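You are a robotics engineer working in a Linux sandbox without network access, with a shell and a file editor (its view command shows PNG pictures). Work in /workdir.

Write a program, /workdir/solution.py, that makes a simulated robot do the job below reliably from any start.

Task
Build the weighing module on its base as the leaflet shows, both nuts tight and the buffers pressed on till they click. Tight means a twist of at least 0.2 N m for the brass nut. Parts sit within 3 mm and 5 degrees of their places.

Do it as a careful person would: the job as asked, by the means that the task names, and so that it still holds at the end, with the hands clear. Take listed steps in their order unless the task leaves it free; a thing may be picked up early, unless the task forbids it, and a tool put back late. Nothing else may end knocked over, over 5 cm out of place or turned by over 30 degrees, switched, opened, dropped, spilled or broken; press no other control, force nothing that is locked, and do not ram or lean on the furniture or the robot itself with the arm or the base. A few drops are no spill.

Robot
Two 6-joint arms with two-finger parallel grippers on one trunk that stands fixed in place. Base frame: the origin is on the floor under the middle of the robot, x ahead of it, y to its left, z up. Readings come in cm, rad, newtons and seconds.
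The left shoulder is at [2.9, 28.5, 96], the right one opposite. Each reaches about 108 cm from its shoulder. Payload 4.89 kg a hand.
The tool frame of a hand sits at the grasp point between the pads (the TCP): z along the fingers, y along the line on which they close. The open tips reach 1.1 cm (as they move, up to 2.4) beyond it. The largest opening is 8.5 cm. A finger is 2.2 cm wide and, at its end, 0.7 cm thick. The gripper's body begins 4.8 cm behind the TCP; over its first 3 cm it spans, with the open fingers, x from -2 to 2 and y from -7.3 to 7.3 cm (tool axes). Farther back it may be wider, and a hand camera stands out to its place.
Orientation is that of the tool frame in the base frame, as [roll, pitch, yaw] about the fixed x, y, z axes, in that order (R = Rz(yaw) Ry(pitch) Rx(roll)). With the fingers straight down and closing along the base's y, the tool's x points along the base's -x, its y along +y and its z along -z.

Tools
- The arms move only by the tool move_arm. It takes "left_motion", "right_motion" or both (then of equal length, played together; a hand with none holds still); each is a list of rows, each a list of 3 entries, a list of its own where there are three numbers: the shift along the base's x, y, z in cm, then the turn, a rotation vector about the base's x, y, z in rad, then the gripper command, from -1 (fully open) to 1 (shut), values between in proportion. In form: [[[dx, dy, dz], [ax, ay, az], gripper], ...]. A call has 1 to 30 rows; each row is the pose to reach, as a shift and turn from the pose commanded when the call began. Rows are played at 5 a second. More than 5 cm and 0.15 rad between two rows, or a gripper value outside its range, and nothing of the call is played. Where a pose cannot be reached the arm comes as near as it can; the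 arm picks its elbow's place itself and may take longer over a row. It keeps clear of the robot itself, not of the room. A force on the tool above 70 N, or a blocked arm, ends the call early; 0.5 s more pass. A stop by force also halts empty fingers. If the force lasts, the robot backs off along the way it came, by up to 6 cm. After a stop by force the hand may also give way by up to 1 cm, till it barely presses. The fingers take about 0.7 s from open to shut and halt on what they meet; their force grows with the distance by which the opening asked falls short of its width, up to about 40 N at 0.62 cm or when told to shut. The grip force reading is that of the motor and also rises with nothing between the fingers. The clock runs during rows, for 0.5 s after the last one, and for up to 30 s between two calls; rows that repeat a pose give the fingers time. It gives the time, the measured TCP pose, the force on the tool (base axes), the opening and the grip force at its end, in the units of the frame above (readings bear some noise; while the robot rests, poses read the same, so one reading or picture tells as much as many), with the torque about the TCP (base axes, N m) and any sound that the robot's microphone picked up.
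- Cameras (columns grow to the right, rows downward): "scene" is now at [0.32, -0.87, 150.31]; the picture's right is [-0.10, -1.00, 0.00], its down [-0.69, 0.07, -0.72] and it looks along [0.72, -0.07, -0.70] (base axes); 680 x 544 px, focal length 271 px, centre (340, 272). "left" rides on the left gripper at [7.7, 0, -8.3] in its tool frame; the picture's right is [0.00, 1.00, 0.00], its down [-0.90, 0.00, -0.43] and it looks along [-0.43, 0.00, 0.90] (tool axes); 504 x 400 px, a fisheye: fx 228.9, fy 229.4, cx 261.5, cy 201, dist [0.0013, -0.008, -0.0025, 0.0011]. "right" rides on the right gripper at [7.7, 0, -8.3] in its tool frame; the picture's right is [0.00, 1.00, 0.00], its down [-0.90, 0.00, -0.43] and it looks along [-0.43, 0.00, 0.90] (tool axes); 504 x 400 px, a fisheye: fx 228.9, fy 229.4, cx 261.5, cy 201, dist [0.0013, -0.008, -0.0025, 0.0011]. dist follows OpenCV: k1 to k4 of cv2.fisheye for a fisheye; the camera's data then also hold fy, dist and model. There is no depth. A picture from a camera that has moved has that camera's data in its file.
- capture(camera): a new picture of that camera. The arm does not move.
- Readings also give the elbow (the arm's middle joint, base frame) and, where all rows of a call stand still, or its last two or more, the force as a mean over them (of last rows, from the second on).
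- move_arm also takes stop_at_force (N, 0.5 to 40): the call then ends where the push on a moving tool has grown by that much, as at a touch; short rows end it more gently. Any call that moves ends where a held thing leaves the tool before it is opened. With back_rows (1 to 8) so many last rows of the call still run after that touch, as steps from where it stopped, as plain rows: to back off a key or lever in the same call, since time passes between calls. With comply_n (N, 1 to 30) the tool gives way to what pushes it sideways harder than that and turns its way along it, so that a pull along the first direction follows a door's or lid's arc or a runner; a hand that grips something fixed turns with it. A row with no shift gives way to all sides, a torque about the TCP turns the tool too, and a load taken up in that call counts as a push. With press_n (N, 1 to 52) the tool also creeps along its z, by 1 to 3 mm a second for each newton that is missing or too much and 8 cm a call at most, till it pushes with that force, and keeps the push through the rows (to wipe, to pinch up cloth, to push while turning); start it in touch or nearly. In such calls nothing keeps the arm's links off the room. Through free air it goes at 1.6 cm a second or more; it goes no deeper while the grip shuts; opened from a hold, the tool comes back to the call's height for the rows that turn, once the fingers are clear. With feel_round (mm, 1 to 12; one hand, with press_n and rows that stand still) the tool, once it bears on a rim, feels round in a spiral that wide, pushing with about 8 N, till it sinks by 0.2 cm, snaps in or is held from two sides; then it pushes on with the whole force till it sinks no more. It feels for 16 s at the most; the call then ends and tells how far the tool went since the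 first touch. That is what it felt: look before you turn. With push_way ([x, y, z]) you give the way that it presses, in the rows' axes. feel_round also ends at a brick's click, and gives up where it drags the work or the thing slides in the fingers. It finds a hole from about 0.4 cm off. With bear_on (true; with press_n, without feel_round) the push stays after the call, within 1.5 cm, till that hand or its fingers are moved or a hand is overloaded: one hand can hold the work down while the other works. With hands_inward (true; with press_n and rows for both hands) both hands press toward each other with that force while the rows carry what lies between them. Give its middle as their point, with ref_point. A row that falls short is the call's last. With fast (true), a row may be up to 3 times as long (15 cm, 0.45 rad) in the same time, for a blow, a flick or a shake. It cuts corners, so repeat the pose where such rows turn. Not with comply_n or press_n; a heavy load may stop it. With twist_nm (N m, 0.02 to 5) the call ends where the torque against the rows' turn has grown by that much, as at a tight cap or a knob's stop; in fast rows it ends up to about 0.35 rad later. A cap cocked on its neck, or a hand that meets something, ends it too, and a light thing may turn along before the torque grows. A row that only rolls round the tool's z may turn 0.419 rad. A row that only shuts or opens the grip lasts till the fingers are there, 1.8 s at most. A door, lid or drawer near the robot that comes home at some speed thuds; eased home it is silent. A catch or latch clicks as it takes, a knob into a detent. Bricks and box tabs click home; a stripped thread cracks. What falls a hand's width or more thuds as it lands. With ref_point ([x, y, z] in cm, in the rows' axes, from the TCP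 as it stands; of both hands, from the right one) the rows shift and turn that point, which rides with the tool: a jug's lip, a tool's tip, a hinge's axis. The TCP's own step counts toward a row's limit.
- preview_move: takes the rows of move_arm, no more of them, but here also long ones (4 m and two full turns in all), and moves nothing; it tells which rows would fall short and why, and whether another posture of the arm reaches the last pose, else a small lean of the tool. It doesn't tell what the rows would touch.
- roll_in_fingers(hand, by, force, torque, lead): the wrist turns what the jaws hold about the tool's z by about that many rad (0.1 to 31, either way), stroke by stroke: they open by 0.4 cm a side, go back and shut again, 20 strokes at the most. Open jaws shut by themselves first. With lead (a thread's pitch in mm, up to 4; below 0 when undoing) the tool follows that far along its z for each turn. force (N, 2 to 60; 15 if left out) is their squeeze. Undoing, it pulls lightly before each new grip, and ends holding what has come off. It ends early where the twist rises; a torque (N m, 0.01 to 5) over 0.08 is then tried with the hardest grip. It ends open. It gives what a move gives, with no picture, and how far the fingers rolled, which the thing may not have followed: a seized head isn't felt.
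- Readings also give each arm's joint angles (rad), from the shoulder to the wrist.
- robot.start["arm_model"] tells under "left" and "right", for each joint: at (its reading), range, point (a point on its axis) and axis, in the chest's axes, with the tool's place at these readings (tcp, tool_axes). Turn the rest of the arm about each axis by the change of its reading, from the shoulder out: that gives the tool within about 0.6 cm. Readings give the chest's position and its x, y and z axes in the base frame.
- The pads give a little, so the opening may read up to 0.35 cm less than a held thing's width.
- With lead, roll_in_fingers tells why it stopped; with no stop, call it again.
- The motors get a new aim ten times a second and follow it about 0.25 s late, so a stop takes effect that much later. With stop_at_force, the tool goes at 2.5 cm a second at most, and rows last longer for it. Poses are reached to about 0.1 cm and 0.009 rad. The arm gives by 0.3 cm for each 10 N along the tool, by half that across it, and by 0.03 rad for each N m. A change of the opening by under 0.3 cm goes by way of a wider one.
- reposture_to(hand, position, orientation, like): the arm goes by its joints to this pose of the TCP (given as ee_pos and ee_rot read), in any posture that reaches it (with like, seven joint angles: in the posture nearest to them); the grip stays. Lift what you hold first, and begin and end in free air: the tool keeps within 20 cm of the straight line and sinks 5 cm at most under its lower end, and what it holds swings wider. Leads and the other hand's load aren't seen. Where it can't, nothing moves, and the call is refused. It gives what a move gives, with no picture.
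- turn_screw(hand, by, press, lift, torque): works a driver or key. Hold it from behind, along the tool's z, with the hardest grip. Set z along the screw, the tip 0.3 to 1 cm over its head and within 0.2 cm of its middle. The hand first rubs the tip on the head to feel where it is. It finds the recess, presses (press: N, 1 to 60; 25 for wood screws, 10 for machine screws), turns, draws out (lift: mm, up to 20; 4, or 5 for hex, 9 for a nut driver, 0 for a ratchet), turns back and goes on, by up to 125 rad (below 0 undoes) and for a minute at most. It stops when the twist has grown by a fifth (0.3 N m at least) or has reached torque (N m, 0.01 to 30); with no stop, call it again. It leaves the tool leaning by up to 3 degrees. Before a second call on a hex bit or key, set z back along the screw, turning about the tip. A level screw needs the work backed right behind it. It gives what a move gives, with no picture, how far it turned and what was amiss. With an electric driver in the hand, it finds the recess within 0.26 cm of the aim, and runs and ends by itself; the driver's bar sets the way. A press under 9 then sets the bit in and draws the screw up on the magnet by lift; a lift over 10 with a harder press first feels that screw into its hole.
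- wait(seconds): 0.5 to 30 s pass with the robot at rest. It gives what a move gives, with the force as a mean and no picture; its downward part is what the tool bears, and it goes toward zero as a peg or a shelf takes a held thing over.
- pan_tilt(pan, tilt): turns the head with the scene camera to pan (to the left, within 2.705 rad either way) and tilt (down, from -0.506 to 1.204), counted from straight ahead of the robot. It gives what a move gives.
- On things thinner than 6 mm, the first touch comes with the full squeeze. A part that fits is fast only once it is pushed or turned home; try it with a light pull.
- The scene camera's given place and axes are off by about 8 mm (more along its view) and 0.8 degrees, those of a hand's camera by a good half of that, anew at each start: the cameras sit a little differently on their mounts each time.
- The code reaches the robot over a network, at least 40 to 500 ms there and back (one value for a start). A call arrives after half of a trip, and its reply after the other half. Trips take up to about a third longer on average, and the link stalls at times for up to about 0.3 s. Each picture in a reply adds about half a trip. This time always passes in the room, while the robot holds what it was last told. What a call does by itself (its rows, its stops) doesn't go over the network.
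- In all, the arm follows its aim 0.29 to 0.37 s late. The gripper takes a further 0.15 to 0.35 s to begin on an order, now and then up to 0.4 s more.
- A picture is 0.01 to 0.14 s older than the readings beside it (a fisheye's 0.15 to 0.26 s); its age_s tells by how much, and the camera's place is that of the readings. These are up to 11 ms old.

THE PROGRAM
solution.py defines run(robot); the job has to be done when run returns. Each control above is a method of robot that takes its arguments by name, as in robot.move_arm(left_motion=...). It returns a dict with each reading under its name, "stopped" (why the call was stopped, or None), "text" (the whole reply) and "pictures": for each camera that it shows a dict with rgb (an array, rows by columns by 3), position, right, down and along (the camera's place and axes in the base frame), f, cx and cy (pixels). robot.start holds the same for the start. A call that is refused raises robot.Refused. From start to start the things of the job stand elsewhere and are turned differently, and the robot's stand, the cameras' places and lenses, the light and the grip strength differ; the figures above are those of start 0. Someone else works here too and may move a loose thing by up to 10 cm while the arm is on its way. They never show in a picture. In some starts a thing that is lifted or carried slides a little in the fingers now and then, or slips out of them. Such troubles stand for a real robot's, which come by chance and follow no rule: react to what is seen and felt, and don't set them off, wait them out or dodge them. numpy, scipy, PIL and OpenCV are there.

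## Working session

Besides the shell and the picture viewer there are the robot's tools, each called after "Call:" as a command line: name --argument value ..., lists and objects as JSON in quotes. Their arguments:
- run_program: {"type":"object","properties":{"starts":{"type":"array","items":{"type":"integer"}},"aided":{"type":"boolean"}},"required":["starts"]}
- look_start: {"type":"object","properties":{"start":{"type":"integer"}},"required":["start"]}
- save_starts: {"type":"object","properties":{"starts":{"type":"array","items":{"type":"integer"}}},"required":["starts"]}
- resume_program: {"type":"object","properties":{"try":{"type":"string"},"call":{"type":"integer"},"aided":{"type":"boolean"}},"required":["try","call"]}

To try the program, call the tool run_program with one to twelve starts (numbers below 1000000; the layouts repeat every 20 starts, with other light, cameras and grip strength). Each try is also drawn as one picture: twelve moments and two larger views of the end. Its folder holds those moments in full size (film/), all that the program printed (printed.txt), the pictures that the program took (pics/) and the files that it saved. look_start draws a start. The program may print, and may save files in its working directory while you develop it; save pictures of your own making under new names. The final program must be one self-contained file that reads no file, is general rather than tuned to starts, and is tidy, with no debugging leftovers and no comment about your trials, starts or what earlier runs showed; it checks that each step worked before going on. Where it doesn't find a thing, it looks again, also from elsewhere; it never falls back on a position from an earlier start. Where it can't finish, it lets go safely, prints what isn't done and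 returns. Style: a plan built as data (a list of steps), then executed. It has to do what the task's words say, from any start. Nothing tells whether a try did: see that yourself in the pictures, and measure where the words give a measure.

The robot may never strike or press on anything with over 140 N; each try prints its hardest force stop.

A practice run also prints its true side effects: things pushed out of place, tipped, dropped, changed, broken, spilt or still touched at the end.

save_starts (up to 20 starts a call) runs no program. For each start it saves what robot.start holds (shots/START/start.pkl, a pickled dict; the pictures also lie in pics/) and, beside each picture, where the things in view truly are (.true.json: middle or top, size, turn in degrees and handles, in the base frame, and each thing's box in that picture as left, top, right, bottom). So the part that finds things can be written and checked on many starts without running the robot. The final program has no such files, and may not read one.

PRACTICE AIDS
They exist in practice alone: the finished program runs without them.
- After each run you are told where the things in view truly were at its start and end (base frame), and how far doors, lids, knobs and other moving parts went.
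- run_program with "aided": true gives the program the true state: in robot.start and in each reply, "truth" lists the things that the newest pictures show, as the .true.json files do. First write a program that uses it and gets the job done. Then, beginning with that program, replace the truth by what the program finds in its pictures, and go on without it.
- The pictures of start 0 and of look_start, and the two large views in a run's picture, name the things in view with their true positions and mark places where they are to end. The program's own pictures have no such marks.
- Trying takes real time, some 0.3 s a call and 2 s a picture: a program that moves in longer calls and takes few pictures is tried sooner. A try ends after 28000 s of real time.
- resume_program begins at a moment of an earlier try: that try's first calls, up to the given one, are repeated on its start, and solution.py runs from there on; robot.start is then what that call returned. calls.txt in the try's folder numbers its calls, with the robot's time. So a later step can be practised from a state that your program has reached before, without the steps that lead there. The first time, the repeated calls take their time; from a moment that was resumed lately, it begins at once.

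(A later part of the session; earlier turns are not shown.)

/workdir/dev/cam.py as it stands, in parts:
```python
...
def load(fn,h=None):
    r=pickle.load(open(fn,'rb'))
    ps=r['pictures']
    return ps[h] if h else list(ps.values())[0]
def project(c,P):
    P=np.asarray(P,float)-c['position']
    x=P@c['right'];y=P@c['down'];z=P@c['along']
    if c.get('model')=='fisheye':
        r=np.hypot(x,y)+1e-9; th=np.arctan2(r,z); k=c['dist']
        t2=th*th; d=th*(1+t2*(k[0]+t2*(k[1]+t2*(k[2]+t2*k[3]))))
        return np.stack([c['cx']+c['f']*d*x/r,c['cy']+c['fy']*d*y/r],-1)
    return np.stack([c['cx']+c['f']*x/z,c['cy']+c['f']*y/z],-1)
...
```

Call:
run_program --starts '[0]'

```text
start 0: the program ran to its end; ended at 333 s after 219 calls; force stops 0; side effects: none; picture: runs/004_start0/film.png
truly, at the start (base frame, cm): spacer block middle [85.7, 14.9, 74.5], turned 116.0 degrees; load cell middle [74.1, 14.0, 76.5], turned -130.0 degrees; spacer block middle [73.4, -0.3, 74.5], turned -56.0 degrees; pan carrier middle [99.1, 19.9, 74.9], turned 83.0 degrees; weighing pan middle [80.4, -41.2, 75.0], turned -178.0 degrees; brass nut middle [74.5, -30.4, 74.8], turned -87.0 degrees; brass nut middle [69.9, -18.9, 74.8], turned -58.0 degrees; pan buffer middle [94.8, 5.8, 75.5], turned 69.0 degrees; pan buffer middle [75.8, -7.5, 75.5], turned -76.0 degrees; pan buffer middle [67.9, -10.2, 75.5], turned -147.0 degrees; pan buffer middle [65.1, -32.4, 75.5], turned 86.0 degrees; module base middle [85.2, -11.0, 76.7], turned -90.0 degrees; white plug middle [70.1, -65.0, 74.7], turned -90.0 degrees
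truly, at the end (base frame, cm): spacer block middle [85.7, 14.9, 74.5], turned 116.0 degrees; load cell middle [74.1, 14.0, 76.5], turned -130.0 degrees; spacer block middle [73.4, -0.3, 74.5], turned -56.0 degrees; pan carrier middle [99.1, 19.9, 74.9], turned 83.0 degrees; weighing pan middle [80.4, -41.2, 75.0], turned -178.0 degrees; brass nut middle [74.5, -30.4, 74.8], turned -87.0 degrees; brass nut middle [69.9, -18.9, 74.8], turned -58.0 degrees; pan buffer middle [94.8, 5.8, 75.5], turned 69.0 degrees; pan buffer middle [75.8, -7.5, 75.5], turned -76.0 degrees; pan buffer middle [67.9, -10.2, 75.5], turned -147.0 degrees; pan buffer middle [65.1, -32.4, 75.5], turned 86.0 degrees; white plug middle [70.1, -65.0, 74.7], turned -90.0 degrees; leaflet middle [111.3, -11.0, 87.3], turned -84.0 degrees; green plug middle [77.9, -65.0, 74.7], turned -90.0 degrees; module base middle [85.2, -11.0, 76.7], turned -90.0 degrees; yellow plug middle [66.2, -70.0, 74.7], turned -90.0 degrees
8, 0.102, 1.946] None 249.4 []
go right [ 81.56 -44.19  86.  ] -> [81.55, -44.27, 86.04] [3.138, 0.102, 1.946] None 252.6 []
go right [ 79.86 -41.2   86.  ] -> [79.87, -41.23, 85.97] [-3.141, 0.501, 3.138] None 255.6 []
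go right [ 79.86 -41.2   83.45] -> [79.9, -41.26, 83.39] [-3.141, 0.501, 3.136] None 257.1 []
go right [ 65. -40.  95.] -> [65.01, -40.02, 95.06] [-3.14, 0.0, -3.14] None 260.9 []
go left [ 60.  28. 105.] -> [59.96, 27.97, 105.0] [-3.141, 0.0, 3.141] None 262.3 []
go left [77.92 14.   86.  ] -> [77.87, 14.07, 85.97] [-3.141, 0.0, 3.141] None 265.1 []
go left [77.92 14.   83.2 ] -> [77.9, 14.08, 83.22] [-3.141, 0.0, 3.141] None 266.5 []
go left [77.92 14.   86.  ] -> [77.96, 14.03, 86.02] [-3.141, 0.0, 3.141] None 269.5 []
go left [76.48 17.   86.  ] -> [76.45, 16.99, 86.02] [-3.14, 0.0, -2.244] None 272.1 []
go left [76.48 17.   83.2 ] -> [76.46, 16.98, 83.12] [-3.14, 0.0, -2.247] None 273.6 []
go left [76.48 17.   86.  ] -> [76.4, 16.98, 86.0] [-3.14, 0.0, -2.247] None 276.5 []
go left [76.5  11.98 86.  ] -> [76.46, 11.94, 86.01] [-3.14, 0.1, 2.442] None 280.1 []
go left [76.5  11.98 83.55] -> [76.46, 12.03, 83.61] [-3.14, 0.1, 2.442] None 281.6 []
go left [76.5  11.98 86.  ] -> [76.44, 12.07, 86.16] [-3.14, 0.1, 2.442] None 284.6 []
go left [73.62 14.4  86.  ] -> [73.6, 14.47, 86.08] [-3.14, 0.604, 2.444] None 286.6 []
go left [73.62 14.4  84.19] -> [73.56, 14.46, 84.27] [-3.14, 0.602, 2.443] None 288.0 []
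go left [73.62 14.4  86.  ] -> [73.56, 14.47, 86.02] [-3.14, 0.602, 2.443] None 291.0 []
go left [72.68 12.05 86.  ] -> [72.69, 12.09, 86.06] [3.138, 0.203, 0.939] None 294.6 []
go left [72.68 12.05 83.83] -> [72.58, 12.1, 83.86] [3.138, 0.202, 0.941] None 296.0 []
go left [74. 14. 92.] -> [74.03, 14.04, 92.01] [3.138, 0.003, -3.141] None 302.0 []
go left [74. 14. 92.] -> [74.03, 14.03, 92.01] [3.138, 0.002, -3.141] None 303.4 []
go left [73.43 14.62 86.  ] -> [73.44, 14.61, 85.99] [-3.141, 0.403, -0.74] None 308.2 []
go left [73.43 14.62 84.16] -> [73.46, 14.6, 84.2] [-3.141, 0.403, -0.74] None 309.6 []
go left [74. 14. 92.] -> [73.98, 14.01, 92.0] [3.141, 0.002, 3.141] None 316.0 []
go left [100.11  19.9   83.02] -> [100.01, 19.79, 83.08] [-3.139, 0.347, -3.138] None 318.9 []
go left [99.57 19.51 83.06] -> [99.55, 19.56, 83.12] [3.14, 0.403, 2.442] None 322.8 []
go left [98.14 19.6  83.02] -> [98.09, 19.6, 83.04] [-3.142, 0.606, -2.84] None 327.2 []
go left [97.38 20.43 82.88] -> [97.29, 20.42, 83.0] [-3.14, 0.7, 2.843] None 331.0 []
```

```bash
cd /workdir && head -42 runs/004_start0/printed.txt; python3 -c "
import cv2,numpy as np,pickle
print(pickle.load(open('runs/004_start0/cal0.pkl','rb'))['keys'])
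def f(n,x0=110,y0=100,w=300,h=230):
    i=cv2.imread(f'runs/004_start0/{n}.png')[y0:y0+h,x0:x0+w][::-1,::-1]
    return cv2.resize(i,None,fx=1.7,fy=1.7,interpolation=cv2.INTER_CUBIC)
ims=[f(n,110,30,300,260) for n in 'cell0 cell1 cell2 cell3 cell4 cell5 carr0 carr1 carr3'.split()]
cv2.imwrite('v/z.png',np.vstack([np.hstack(ims[i*3:i*3+3]) for i in range(3)]))
def f(n,x0=205,y0=100,w=110,h=110):
    i=cv2.imread(f'runs/004_start0/{n}.png')[y0:y0+h,x0:x0+w][::-1,::-1]
    return cv2.resize(i,None,fx=3.2,fy=3.2,interpolation=cv2.INTER_CUBIC)
ims=[f(n+str(k)) for n in 'pins spacer nut buf'.split() for k in range(4)]
cv2.imwrite('v/z2.png',np.vstack([np.hstack(ims[i*4:i*4+4]) for i in range(4)]))
"
```

```text
go left [ 60.  28. 105.] -> [59.95, 27.97, 105.01] [-3.141, 0.0, 3.141] None 1.9 []
go right [ 80. -20.  90.] -> [79.94, -20.02, 89.97] [-3.142, 0.0, 3.141] None 4.5 []
0.02 [80.03, -20.06, 90.0] [-3.142, 0.0, 3.141] 5.8
0.02 [80.03, -20.05, 90.01] [-3.142, 0.0, 3.141] 7.0
0.02 [80.03, -20.06, 90.01] [-3.142, 0.0, 3.141] 8.2
0.05 [80.15, -20.06, 90.0] [-3.142, 0.0, 3.141] 9.5
0.05 [80.14, -20.06, 90.01] [-3.142, 0.0, 3.141] 10.7
0.1 [80.24, -19.95, 90.0] [-3.142, 0.0, 3.141] 11.9
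0.1 [80.34, -20.0, 90.01] [-3.142, 0.0, 3.141] 13.1
-0.02 [80.34, -20.0, 90.01] [-3.142, 0.0, 3.141] 14.3
-0.02 [80.34, -20.0, 90.01] [-3.142, 0.0, 3.141] 15.6
-0.05 [80.34, -20.0, 90.01] [-3.142, 0.0, 3.141] 16.8
-0.1 [80.23, -19.94, 89.99] [-3.142, 0.0, 3.141] 18.0
0 [80.23, -19.95, 89.99] [-3.142, 0.0, 3.141] 19.2
0 [80.23, -19.95, 89.99] [-3.142, 0.0, 3.141] 20.5
0 [80.23, -19.95, 89.99] [-3.142, 0.0, 3.141] 21.7
-0.8 [80.23, -19.95, 89.99] 7.72 0.1 24.3
-0.5 [80.23, -19.95, 89.99] 6.4 0.0 27.0
-0.2 [80.23, -19.95, 89.99] 5.15 0.1 29.7
0 [80.23, -19.95, 89.99] 4.2 0.1 32.4
0.2 [80.23, -19.95, 89.99] 3.42 0.0 35.3
0.4 [80.13, -19.97, 90.01] 2.52 0.0 38.0
0.6 [80.24, -19.96, 90.01] 1.71 0.0 40.7
0.8 [80.14, -19.97, 89.99] 0.81 0.1 43.4
0.9 [80.14, -19.97, 89.99] 0.47 0.0 46.4
1.0 [80.13, -19.97, 89.99] 0.0 32.1 49.0
0.5 [80.14, -19.97, 89.99] 2.08 0.1 52.0
-1 [80.14, -19.97, 89.99] 8.52 0.1 55.1
go right [ 84.2 -11.   88. ] -> [84.21, -10.95, 88.1] [-3.142, 0.0, 3.141] None 56.9 []
go right [83.88 -9.06 86.06] -> [83.92, -9.05, 86.12] [-3.142, -0.002, -2.342] None 60.9 []
go right [82.   -8.3  86.06] -> [82.05, -8.29, 86.03] [3.14, -0.002, -1.573] None 64.8 []
go right [ 83.88 -12.94  86.06] -> [83.89, -12.95, 86.04] [3.141, -0.002, 2.344] None 71.0 []
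go right [ 82.   -13.7   86.06] -> [82.03, -13.68, 86.09] [3.14, -0.002, 1.578] None 75.0 []
go right [ 80.2  -13.01  86.06] -> [80.18, -13.01, 86.05] [3.14, -0.004, 0.841] None 78.9 []
go right [ 80.18 -11.    86.24] -> [80.21, -10.94, 86.25] [-3.14, 0.4, 3.14] None 85.1 []
go right [ 79.5  -12.71  87.83] -> [79.51, -12.71, 87.82] [-3.138, 0.403, -2.544] None 88.9 []
go right [80.73 -9.69 86.24] -> [80.73, -9.68, 86.23] [-3.136, 0.403, 2.346] None 93.7 []
go right [ 86.84 -11.    85.3 ] -> [86.88, -10.96, 85.33] [-3.141, -0.199, 3.141] None 98.0 []
go right [ 86.84 -11.    86.  ] -> [86.77, -11.04, 86.04] [-3.141, -0.197, 3.141] None 101.2 []
go right [86.71 -4.5  86.  ] -> [86.74, -4.52, 86.04] [-3.142, 0.501, -3.141] None 103.5 []
go right [86.71 -4.5  83.26] -> [86.76, -4.49, 83.27] [-3.142, 0.499, -3.141] None 104.9 []
go right [86.71 -4.5  86.  ] -> [86.74, -4.48, 86.02] [-3.142, 0.499, -3.141] None 107.9 []
['stopped', 'text', 'taken', 'pictures']
```

View /workdir/v/z.png

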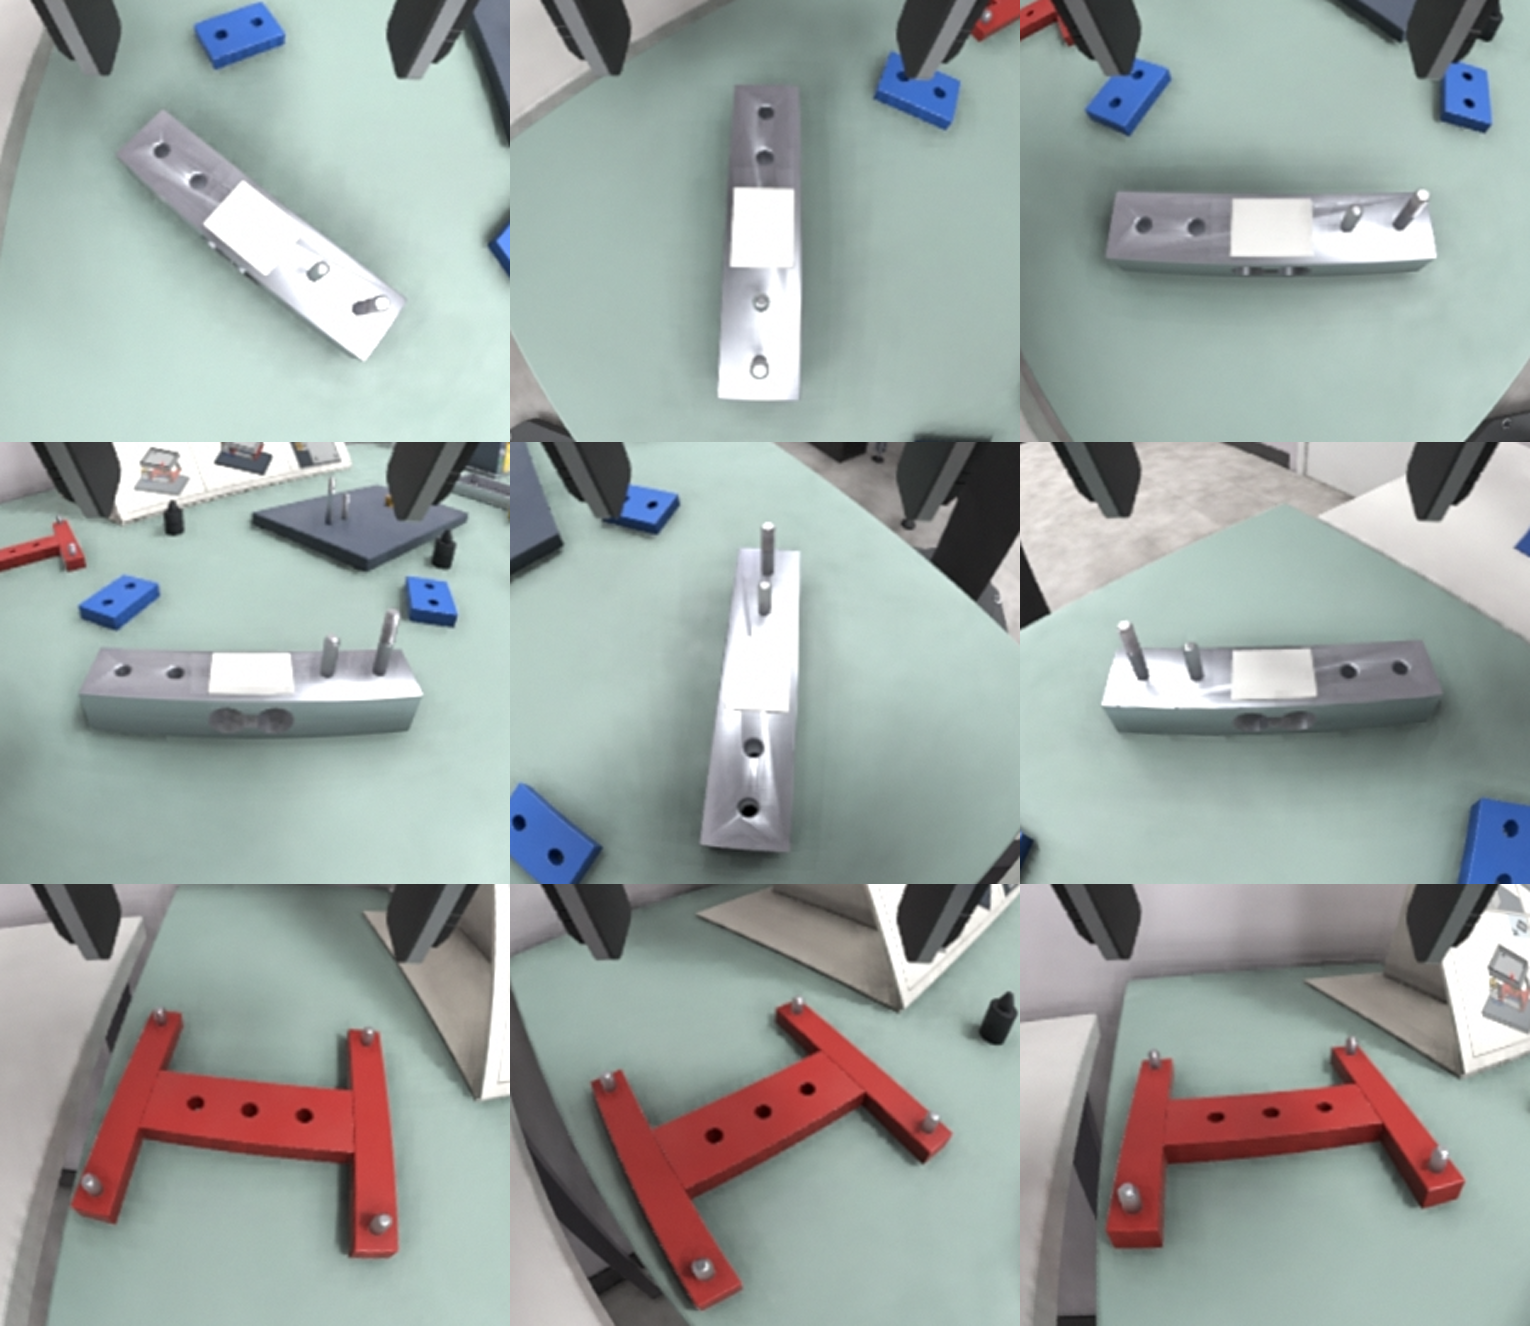

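View /workdir/v/z2.png

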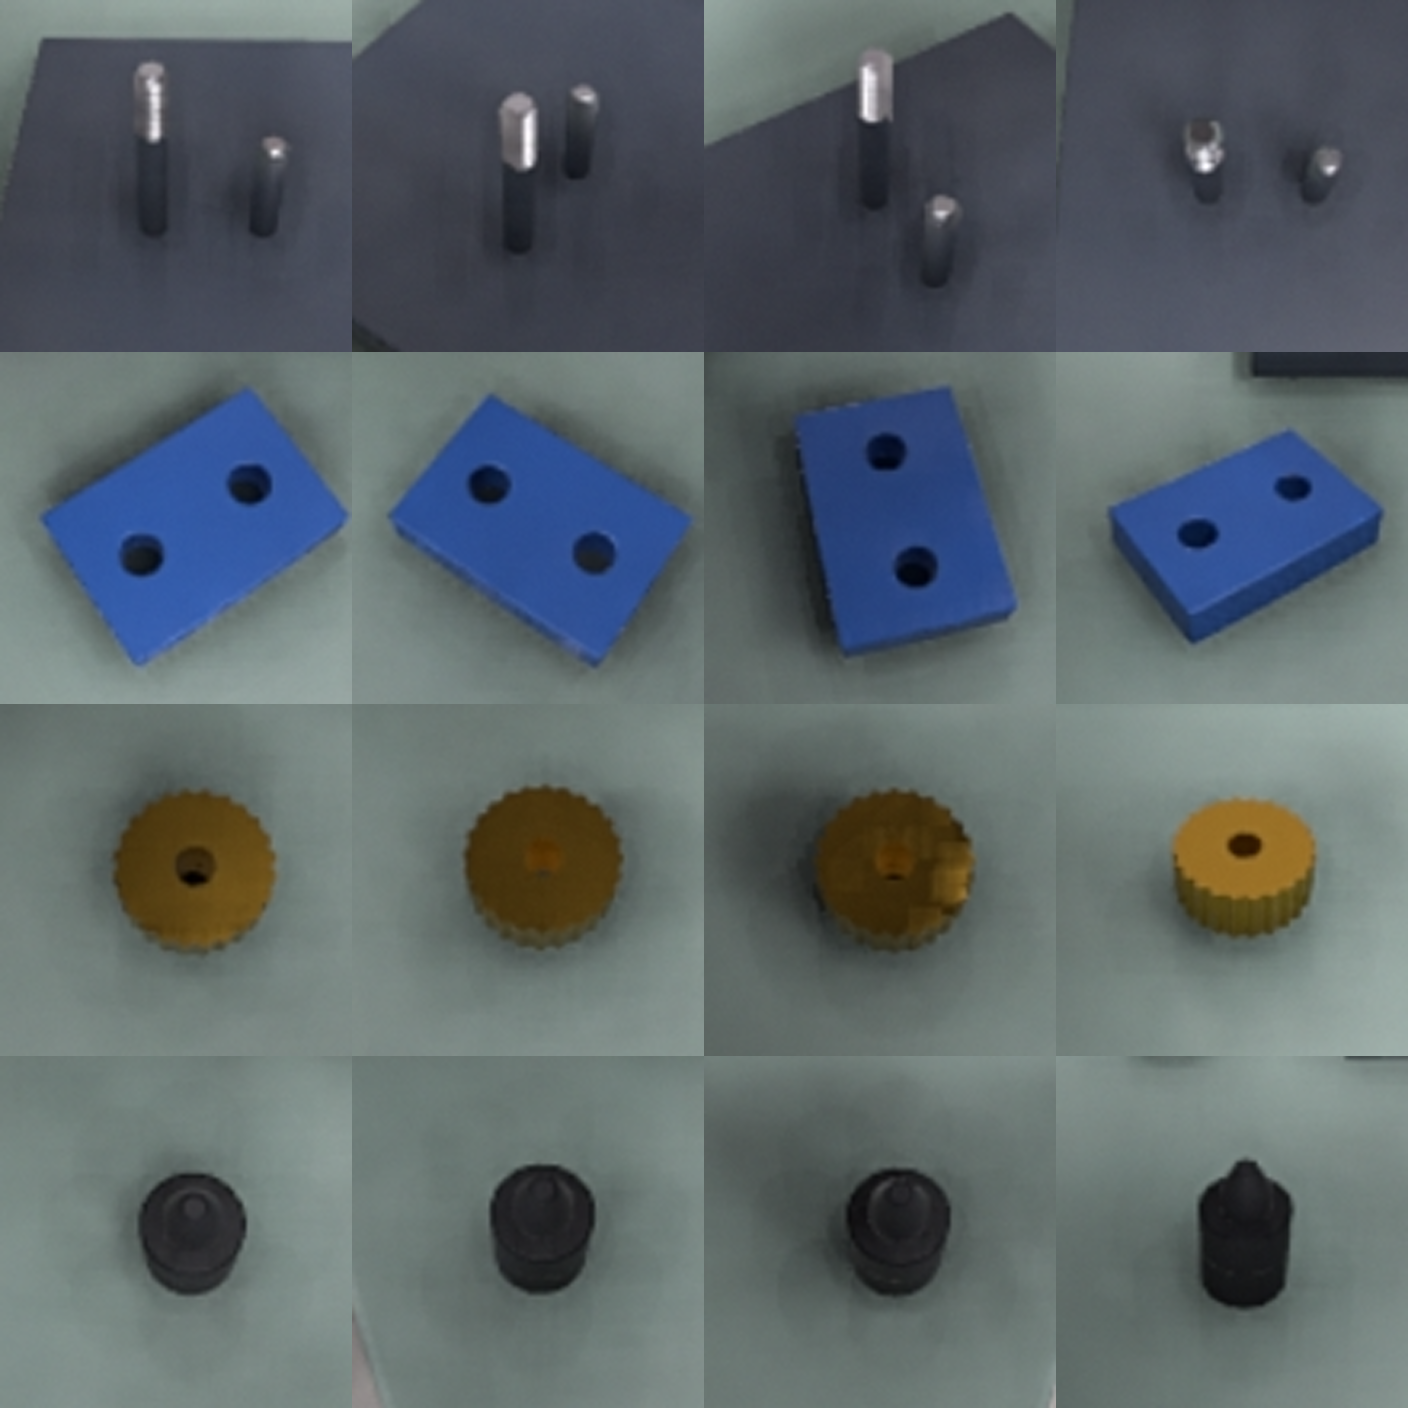

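```bash
cd /workdir && cat > dev/p1_geom.py <<'E'
import math
from dataclasses import dataclass, field

import cv2
import numpy as np
from scipy.spatial.transform import Rotation

# ----------------------------------------------------------------------------
# Frames (4 x 4 matrices, lengths in cm)
# ----------------------------------------------------------------------------


def frame(shift=(0, 0, 0), turn=(0, 0, 0)):
    """A pose from a shift and a rotation vector."""
    pose = np.eye(4)
    pose[:3, :3] = cv2.Rodrigues(np.array(turn, float))[0]
    pose[:3, 3] = shift
    return pose


def flat(x, y, z, yaw=0.0):
    return frame((x, y, z), (0, 0, yaw))


def inverse(pose):
    out = np.eye(4)
    out[:3, :3] = pose[:3, :3].T
    out[:3, 3] = -pose[:3, :3].T @ pose[:3, 3]
    return out


def apply(pose, points):
    return np.asarray(points, float) @ pose[:3, :3].T + pose[:3, 3]


def shifted(pose, dx=0.0, dy=0.0, dz=0.0):
    return frame((dx, dy, dz)) @ pose


def turn_between(a, b):
    return Rotation.from_matrix(b[:3, :3] @ a[:3, :3].T).as_rotvec()


def yaw_of(pose):
    return math.atan2(pose[1, 0] - pose[0, 1], pose[0, 0] + pose[1, 1])


def tilt_of(pose):
    return math.acos(np.clip(pose[2, 2], -1, 1))


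def wrap(angle, period=2 * math.pi):
    return (angle + period / 2) % period - period / 2


def norm(vector):
    return float(np.linalg.norm(vector))


FINGERS_DOWN = frame(turn=(0, math.pi, 0))


def tool_pose(point, yaw=0.0, lean=0.0):
    """Fingers down at `point`, leaning away from the hand's camera by `lean`."""
    return flat(*point, yaw) @ frame(turn=(0, -lean, 0)) @ FINGERS_DOWN


# ----------------------------------------------------------------------------
# Shapes: solids that hide things, and edges that show in a picture
# ----------------------------------------------------------------------------


class Shape:
    STEP = 0.16

    def __init__(self):
        self.boxes, self.rounds = [], []
        self.points, self.tangents = np.zeros((0, 3)), np.zeros((0, 3))

    def _add(self, points, tangents):
        self.points = np.vstack([self.points, points])
        self.tangents = np.vstack([self.tangents, tangents])
        return self

    def line(self, a, b, step=STEP):
        a, b = np.array(a, float), np.array(b, float)
        length = norm(b - a)
        along = np.linspace(0.15, length - 0.15, max(2, int(length / step))) / length
        return self._add(a + along[:, None] * (b - a), np.tile((b - a) / length, (len(along), 1)))

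    def loop(self, corners, z, step=STEP):
        for a, b in zip(corners, corners[1:] + corners[:1]):
            self.line((*a, z), (*b, z), step)
        return self

    def prism(self, corners, z0, z1, step=STEP):
        for corner in corners:
            self.line((*corner, z0), (*corner, z1), step)
        return self.loop(corners, z0, step).loop(corners, z1, step)

    def circle(self, x, y, z, r):
        a = np.linspace(0, 2 * math.pi, max(20, int(50 * r)), endpoint=False)
        c, s, o = np.cos(a), np.sin(a), np.zeros_like(a)
        return self._add(np.c_[x + r * c, y + r * s, z + o], np.c_[-s, c, o])

    def box(self, x0, x1, y0, y1, z0, z1):
        self.boxes.append((np.array([x0, y0, z0], float), np.array([x1, y1, z1], float)))
        return self

    def round(self, x, y, z0, z1, r0, r1=None):
        self.rounds.append((x, y, z0, z1, r0, r0 if r1 is None else r1))
        return self

    def edges(self, eye):
        """Points and tangents of the fixed edges and of the outlines seen from `eye`."""
        points, tangents = [self.points], [self.tangents]
        for x, y, z0, z1, r0, r1 in self.rounds:
            away = math.hypot(eye[0] - x, eye[1] - y)
            cosine = (r0 + (r1 - r0) * (eye[2] - z0) / (z1 - z0)) / max(away, 1e-6)
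            if abs(cosine) > 0.7 or z1 - z0 < 0.4:
                continue
            along = np.linspace(0.1, 0.9, max(3, int((z1 - z0) / 0.12)))[:, None]
            for side in (-1, 1):
                a = math.atan2(eye[1] - y, eye[0] - x) + side * math.acos(cosine)
                foot = np.array([x + r0 * math.cos(a), y + r0 * math.sin(a), z0])
                top = np.array([x + r1 * math.cos(a), y + r1 * math.sin(a), z1])
                points.append(foot + along * (top - foot))
                tangents.append(np.tile((top - foot) / norm(top - foot), (len(along), 1)))
        return np.vstack(points), np.vstack(tangents)

    def hides(self, eye, points, grow=-0.02):
        """Which of the points lie behind a solid, seen from `eye`."""
        way = points - eye
        way[np.abs(way) < 1e-9] = 1e-9
        hidden = np.zeros(len(points), bool)
        for low, high in self.boxes:
            a, b = (low - grow - eye) / way, (high + grow - eye) / way
            enter, leave = np.minimum(a, b).max(1), np.maximum(a, b).min(1)
            hidden |= (enter < leave) & (enter < 1) & (leave > 0)
        for x, y, z0, z1, r0, r1 in self.rounds:
            off = eye[:2] - (x, y)
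            square = (way[:, :2] ** 2).sum(1)
            middle = -(way[:, :2] @ off) / square
            spread = middle ** 2 - (off @ off - (min(r0, r1) + grow) ** 2) / square
            half = np.sqrt(np.maximum(spread, 0))
            a, b = (z0 - grow - eye[2]) / way[:, 2], (z1 + grow - eye[2]) / way[:, 2]
            enter = np.maximum(middle - half, np.minimum(a, b))
            leave = np.minimum(middle + half, np.maximum(a, b))
            hidden |= (enter < leave) & (enter < 1) & (leave > 0)
        return hidden


def rectangle(half_x, half_y):
    return [(-half_x, -half_y), (half_x, -half_y), (half_x, half_y), (-half_x, half_y)]


E
cat > dev/calib0.py <<'E'
import sys; sys.path.insert(0,'/workdir/dev')
from p1_geom import *
import pickle
from scipy.optimize import least_squares
def load(fn):
    r=pickle.load(open(fn,'rb')); c=list(r['pictures'].values())[0]
    T=np.eye(4); R=np.stack([c['right'],c['down'],c['along']],1); u,_,v=np.linalg.svd(R); T[:3,:3]=u@v; T[:3,3]=c['position']
    c['T']=T; c['img']=cv2.GaussianBlur(c['rgb'].astype(np.float32),(0,0),0.6)
    if 'p' in r:
        t=np.eye(4); t[:3,:3]=Rotation.from_euler('xyz',r['rot']).as_matrix(); t[:3,3]=r['p']; c['tool']=t
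    return c
def proj(c,P,intr=(0,0,0,0)):
    x,y,z=P[...,0],P[...,1],P[...,2]
    r=np.hypot(x,y)+1e-9; th=np.arctan2(r,z); k=c['dist']; t2=th*th
    d=th*(1+t2*(k[0]+intr[3]+t2*(k[1]+t2*(k[2]+t2*k[3]))))*(1+intr[0])
    return np.stack([c['cx']+intr[1]+c['f']*d*x/r,c['cy']+intr[2]+c['fy']*d*y/r],-1)
def match(c,shape,M,rad,intr=(0,0,0,0),maxrow=232):
    eye=inverse(M)[:3,3]; P,T=shape.edges(eye); ok=~shape.hides(eye,P)
    uv=proj(c,apply(M,P),intr); t=proj(c,apply(M,P+0.05*T),intr)-uv; t/=np.linalg.norm(t,axis=1,keepdims=True)+1e-9
    n=np.c_[-t[:,1],t[:,0]]
    ok&=(uv[:,1]<maxrow)&(uv[:,1]>6)&(np.hypot(uv[:,0]-c['cx'],uv[:,1]-c['cy'])<235)
    s=np.arange(-rad-1,rad+1.01,0.5)
    q=(uv[:,None]+s[None,:,None]*n[:,None]).astype(np.float32)
    pr=sum(cv2.remap(c['img'],q[...,0]+np.float32(k*t[:,:1]),q[...,1]+np.float32(k*t[:,1:]),cv2.INTER_CUBIC) for k in(-1,0,1))/3
    g=np.linalg.norm(pr[:,2:]-pr[:,:-2],axis=2); s=s[1:-1]
    i=np.argmax(g[:,1:-1],1)+1; a=np.arange(len(i)); g0,g1,g2=g[a,i-1],g[a,i],g[a,i+1]
    ok&=(g1>=g0)&(g1>=g2)&(g1>8)
    off=s[i]+0.25*(g0-g2)/np.minimum(g0-2*g1+g2,-1e-6)
    return ok,P,n,uv+off[:,None]*n
def fit(cs,mk,x,sig,rads=(10,6,3,2,1.5,1.5),verbose=True):
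    """mk(x,c)->shape,M,intr"""
    x=np.array(x,float); x0=x.copy(); sig=np.array(sig,float)
    for rad in rads:
        ms=[]
        for c in cs:
            sh,M,intr=mk(x,c); ms.append(match(c,sh,M,rad,intr)+(inverse(M)[:3,3],))
        def res(x):
            out=[]
            for c,(ok,P,n,q,eye) in zip(cs,ms):
                sh,M,intr=mk(x,c); P2=sh.edges(eye)[0]
                if len(P2)!=len(P): P2=P
                out.append(((proj(c,apply(M,P2[ok]),intr)-q[ok])*n[ok]).sum(1))
            return np.concatenate(out)
        for it in range(3):
            r=res(x); J=np.stack([(res(x+np.eye(len(x))[i]*1e-5)-r)/1e-5 for i in range(len(x))],1)
            w=1/(1+(r/(0.25*rad))**2)
            H=J.T@(J*w[:,None])+np.diag(1/sig**2)
            x=x-np.linalg.solve(H,J.T@(w*r)+(x-x0)/sig**2)
    r=res(x)
    if verbose: print('n',len(r),'med',np.median(abs(r)).round(3),'rms',r.std().round(3))
    return x,np.sqrt(np.diag(np.linalg.inv(H)))
def overlay(c,sh,M,z=4,intr=(0,0,0,0),pad=12):
    eye=inverse(M)[:3,3]; P,T=sh.edges(eye); P=P[~sh.hides(eye,P)]; uv=proj(c,apply(M,P),intr)
    im=cv2.resize(c['rgb'][:,:,::-1],None,fx=z,fy=z,interpolation=cv2.INTER_CUBIC)
    for u in uv: cv2.circle(im,(int((u[0]+.5)*z),int((u[1]+.5)*z)),1,(0,255,255),-1)
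    lo=np.maximum(uv.min(0)-pad,0)*z; hi=(uv.max(0)+pad)*z
    return im[int(lo[1]):int(hi[1]),int(lo[0]):int(hi[0])][::-1,::-1]
def sheet(ims,cols,fn):
    h=max(i.shape[0] for i in ims); w=max(i.shape[1] for i in ims)
    out=np.zeros((h*((len(ims)+cols-1)//cols),w*cols,3),np.uint8)
    for k,i in enumerate(ims): out[k//cols*h:k//cols*h+i.shape[0],k%cols*w:k%cols*w+i.shape[1]]=i
    cv2.imwrite(fn,out)
if __name__=='__main__':
    np.set_printoptions(precision=4,suppress=True,linewidth=150)
    cs=[load(f'/workdir/runs/004_start0/cal{i}.pkl') for i in range(10)]
    print(np.mean([inverse(c['tool'])@c['T'] for c in cs],0)); print(np.std([inverse(c['tool'])@c['T'] for c in cs],0))
    sh=Shape().loop(rectangle(10.5,6.5),0,0.3).box(-10.5,10.5,-6.5,6.5,-1,0)
    def mk(x,c): return sh,inverse(c['T']@frame(x[:3],x[3:6]))@flat(*x[6:10]),x[10:14]
    for s in ([1e-6]*4,[1e-6,5,5,1e-6],[0.1,5,5,0.1]):
        x,e=fit(cs,mk,[0]*6+[85.2,-11,75.2,-np.pi/2,0,0,0,0],[1]*3+[.02]*3+[2,2,2,.1]+s)
        print(x);print(e)
    sheet([overlay(c,*mk(x,c)[:2],z=2,intr=x[10:14]) for c in cs[:9]],3,'/workdir/v/z.png')
E
python3 dev/calib0.py
```

```text
[[-0.     -0.9023 -0.4311  7.6692]
 [ 1.     -0.0002  0.0004 -0.0201]
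 [-0.0005 -0.4311  0.9023 -8.3245]
 [ 0.      0.      0.      1.    ]]
[[0.0007 0.0006 0.0012 0.0362]
 [0.     0.0009 0.0012 0.0422]
 [0.0013 0.0012 0.0006 0.013 ]
 [0.     0.     0.     0.    ]]
n 1687 med 0.423 rms 0.636
[  0.1066   0.3986   0.4919   0.0267   0.0157  -0.0059  85.2394 -10.9996  74.6218  -1.5699  -0.       0.       0.      -0.    ]
[0.0481 0.0383 0.0252 0.0015 0.0028 0.004  0.0058 0.0159 0.026  0.0047 0.     0.     0.     0.    ]
n 1703 med 0.383 rms 0.604
[  0.2167   0.5995   0.3514  -0.0115   0.0254  -0.0079  85.2495 -10.9974  74.738   -1.5687  -0.       2.984    9.6576   0.    ]
[0.053  0.0457 0.0272 0.0058 0.0071 0.0038 0.0056 0.0153 0.0257 0.0045 0.     1.7105 1.4479 0.    ]
n 1689 med 0.327 rms 0.564
[  0.2336   0.6369   0.9776  -0.0136   0.0225  -0.0118  85.2574 -10.9846  74.8258  -1.5658  -0.0342   2.0935  10.2949   0.011 ]
[0.0503 0.0572 0.1286 0.0064 0.0068 0.0033 0.0058 0.0139 0.028  0.004  0.0053 1.6427 1.7222 0.0026]
```

View /workdir/v/z.png

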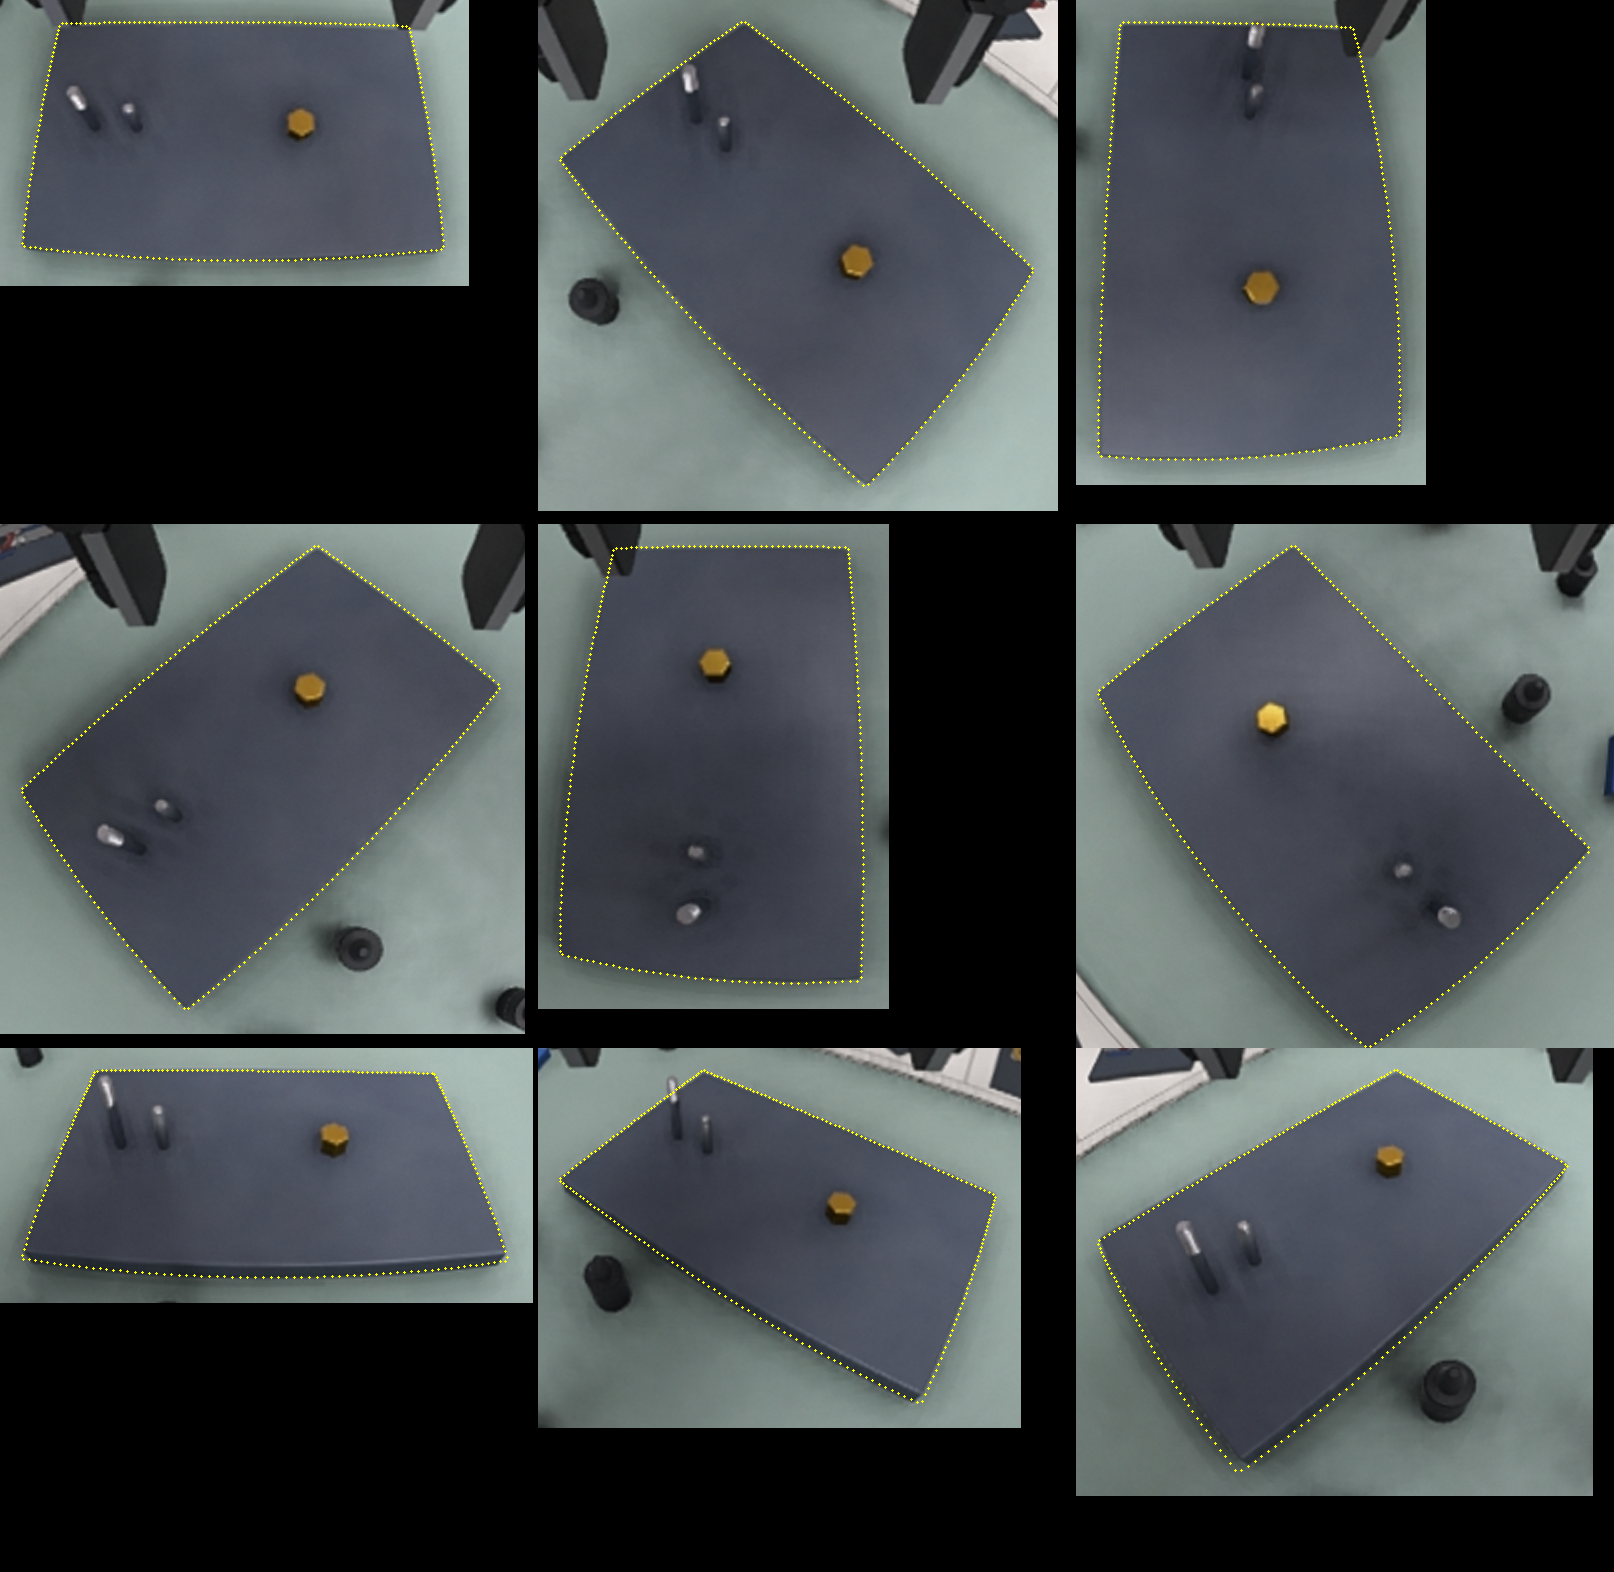

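```bash
cd /workdir && python3 - <<'E'
s=open('dev/calib0.py').read()
s=s.replace("""    uv=proj(c,apply(M,P),intr); t=""","""    if getattr(shape,'sil',False):
        side=np.cross(P-eye,T); side*=0.03/np.linalg.norm(side,axis=1,keepdims=True)
        ok&=shape.hides(eye,eye+3*(P+side-eye),0)!=shape.hides(eye,eye+3*(P-side-eye),0)
    uv=proj(c,apply(M,P),intr); t=""")
s=s[:s.index("if __name__")]
open('dev/calib0.py','w').write(s)
E
cat > dev/c1.py <<'E'
from calib0 import *
np.set_printoptions(precision=4,suppress=True,linewidth=150)
cs=[load(f'/workdir/runs/004_start0/cal{i}.pkl') for i in range(10)]+[load(f'/workdir/runs/004_start0/pins{i}.pkl') for i in range(4)]
import functools
@functools.lru_cache(None)
def shape(h,g):
    sh=Shape().loop(rectangle(10.5,6.5),0,0.3).loop(rectangle(10.5,6.5),-h,0.3).box(-10.5,10.5,-6.5,6.5,-h,0); sh.sil=True
    sh.points[:,0]*=1+g/10.5; sh.points[:,1]*=1+g/6.5; sh.boxes=[]; sh.box(-10.5-g,10.5+g,-6.5-g,6.5+g,-h,0)
    return sh
def mk(x,c): return shape(x[14],x[15]),inverse(c['T']@frame(x[:3],x[3:6]))@flat(*x[6:10]),x[10:14]
for s in ([1e-6]*4,[1e-6,5,5,1e-6],[0.1,5,5,0.1]):
    x,e=fit(cs,mk,[0]*6+[85.2,-11,75.2,-np.pi/2,0,0,0,0,1,0],[1]*3+[.02]*3+[2,2,2,.1]+s+[1,.1])
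    print(x);print(e)
E
cd dev && python3 c1.py
```

```text
n 2498 med 0.154 rms 0.284
[  0.3036   0.1309  -0.3337   0.0001   0.0081  -0.0084  85.2664 -11.017   75.3351  -1.5719  -0.       0.       0.      -0.       0.9478   0.0097]
[0.0148 0.0221 0.0199 0.0009 0.0007 0.0008 0.0053 0.0052 0.0208 0.0009 0.     0.     0.     0.     0.0283 0.0083]
n 2495 med 0.145 rms 0.278
[  0.3106   0.1685  -0.3502  -0.0074   0.0102  -0.009   85.2695 -11.015   75.3364  -1.5714  -0.       0.4969   1.9931   0.       0.9404   0.0146]
[0.0179 0.0276 0.0207 0.0029 0.0043 0.0009 0.0054 0.0053 0.0211 0.001  0.     1.0464 0.7263 0.     0.0289 0.0084]
n 2497 med 0.144 rms 0.28
[  0.3109   0.1773  -0.3218  -0.0071   0.0093  -0.0088  85.2707 -11.0163  75.3381  -1.5718  -0.0018   0.3149   1.9888   0.0007   0.9379   0.0168]
[0.0191 0.0315 0.05   0.003  0.0045 0.0009 0.006  0.0055 0.0223 0.0011 0.0019 1.0921 0.7999 0.0016 0.0298 0.0118]
```

```bash
cd /workdir/dev && cat > c2.py <<'E'
from calib0 import *
import functools
np.set_printoptions(precision=3,suppress=True,linewidth=150)
L=lambda n,k:[load(f'/workdir/runs/004_start0/{n}{i}.pkl') for i in range(k)]
D=frame([0.3036,0.1309,-0.3337],[0.0001,0.0081,-0.0084])
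sh=Shape().loop(rectangle(10.5,6.5),0,0.3).loop(rectangle(10.5,6.5),-1,0.3).box(-10.5,10.5,-6.5,6.5,-1,0); sh.sil=True
for c in L('cal',10)+L('pins',4):
    x,e=fit([c],lambda x,c:(sh,inverse(c['T']@D)@frame(x[:3],x[3:6])@flat(0,0,0,-np.pi/2),(0,0,0,0)),[85.27,-11.02,75.33,0,0,0],[1,1,1,.1,.1,.1],rads=(3,2,1.5),verbose=False)
    print(x,c['T'][:3,3])
def spacer(d):
    s=Shape()
    s.loop(rectangle(2.2,1.5),1).loop(rectangle(2.2,1.5),0).box(-2.2,2.2,-1.5,1.5,0,1).circle(d[0],0,1,d[1]).circle(-d[0],0,1,d[1])
    return s
cs=L('spacer',4)
x,e=fit(cs,lambda x,c:(spacer(x[4:]),inverse(c['T']@D)@flat(*x[:4]),(0,0,0,0)),[73.4,-0.3,74,np.radians(-56),1.1,0.36],[1,1,1,.1,.2,.03],rads=(6,4,3,2,1.5))
print('spacer',x,e)
def pan(d):
    s=Shape().loop(rectangle(7,6),2).box(-7,7,-6,6,0,d[3]).box(-7,-6.7,-6,6,0,2).box(6.7,7,-6,6,0,2).box(-7,7,-6,-5.7,0,2).box(-7,7,5.7,6,0,2)
    for a in(-1,1):
        for b in(-1,1): s.circle(a*d[0],b*d[1],d[3],d[2])
    return s
cs2=L('pan',4)
x2,e=fit(cs2,lambda x,c:(pan(x[4:]),inverse(c['T']@D)@flat(*x[:4]),(0,0,0,0)),[80.4,-41.2,74.2,np.radians(-178),5.0,4.5,0.6,0.3],[1,1,1,.1,.5,.5,.02,.1],rads=(8,6,4,3,2,1.5))
print('pan',x2,e)
sheet([overlay(c,spacer(x[4:]),inverse(c['T']@D)@flat(*x[:4]),z=5) for c in cs[1::2]]+[overlay(c,pan(x2[4:]),inverse(c['T']@D)@flat(*x2[:4]),z=3) for c in cs2],3,'/workdir/v/z.png')
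E
python3 c2.py
```

```text
[ 85.24  -10.997  75.335  -0.001   0.001  -0.   ] [ 76.52 -11.    96.4 ]
[ 85.26  -10.989  75.361  -0.004  -0.004  -0.002] [ 78.63 -14.6   94.47]
[ 85.295 -10.981  75.44   -0.005   0.017  -0.003] [ 82.09 -16.01  94.39]
[ 85.245 -10.993  75.326  -0.003  -0.002  -0.002] [78.56 -7.5  94.39]
[ 85.255 -11.019  75.343  -0.006  -0.006  -0.002] [82.01 -6.08 94.44]
[ 85.287 -11.014  75.329  -0.004   0.003  -0.001] [85.32 -7.33 94.4 ]
[ 85.292 -11.018  75.36    0.004   0.001   0.001] [ 69.93 -10.91  90.95]
[ 85.28  -11.034  75.341   0.     -0.001  -0.   ] [ 70.98 -18.52  92.46]
[ 85.254 -11.02   75.355   0.003   0.002  -0.002] [73.54 -2.34 90.89]
[ 85.256 -10.911  75.346  -0.017   0.002  -0.001] [ 80.98 -11.01  95.  ]
[ 85.245 -11.032  75.367   0.001   0.001  -0.002] [76.05 -4.53 86.93]
[ 85.284 -11.008  75.337   0.005   0.008   0.   ] [80.78  2.31 87.71]
[ 85.228 -11.02   75.397  -0.004  -0.     -0.003] [ 80.77 -11.41  87.77]
[ 85.279 -11.009  75.339  -0.001   0.004  -0.001] [81.86 -4.54 90.13]
n 695 med 0.295 rms 0.442
spacer [73.432 -0.388 74.052 -0.972  1.1    0.355] [0.005 0.004 0.01  0.003 0.009 0.006]
n 1420 med 0.327 rms 0.673
pan [ 80.46  -41.212  73.455  -3.108   5.03    4.522   0.586   0.895] [0.005 0.004 0.008 0.001 0.008 0.008 0.005 0.018]
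```

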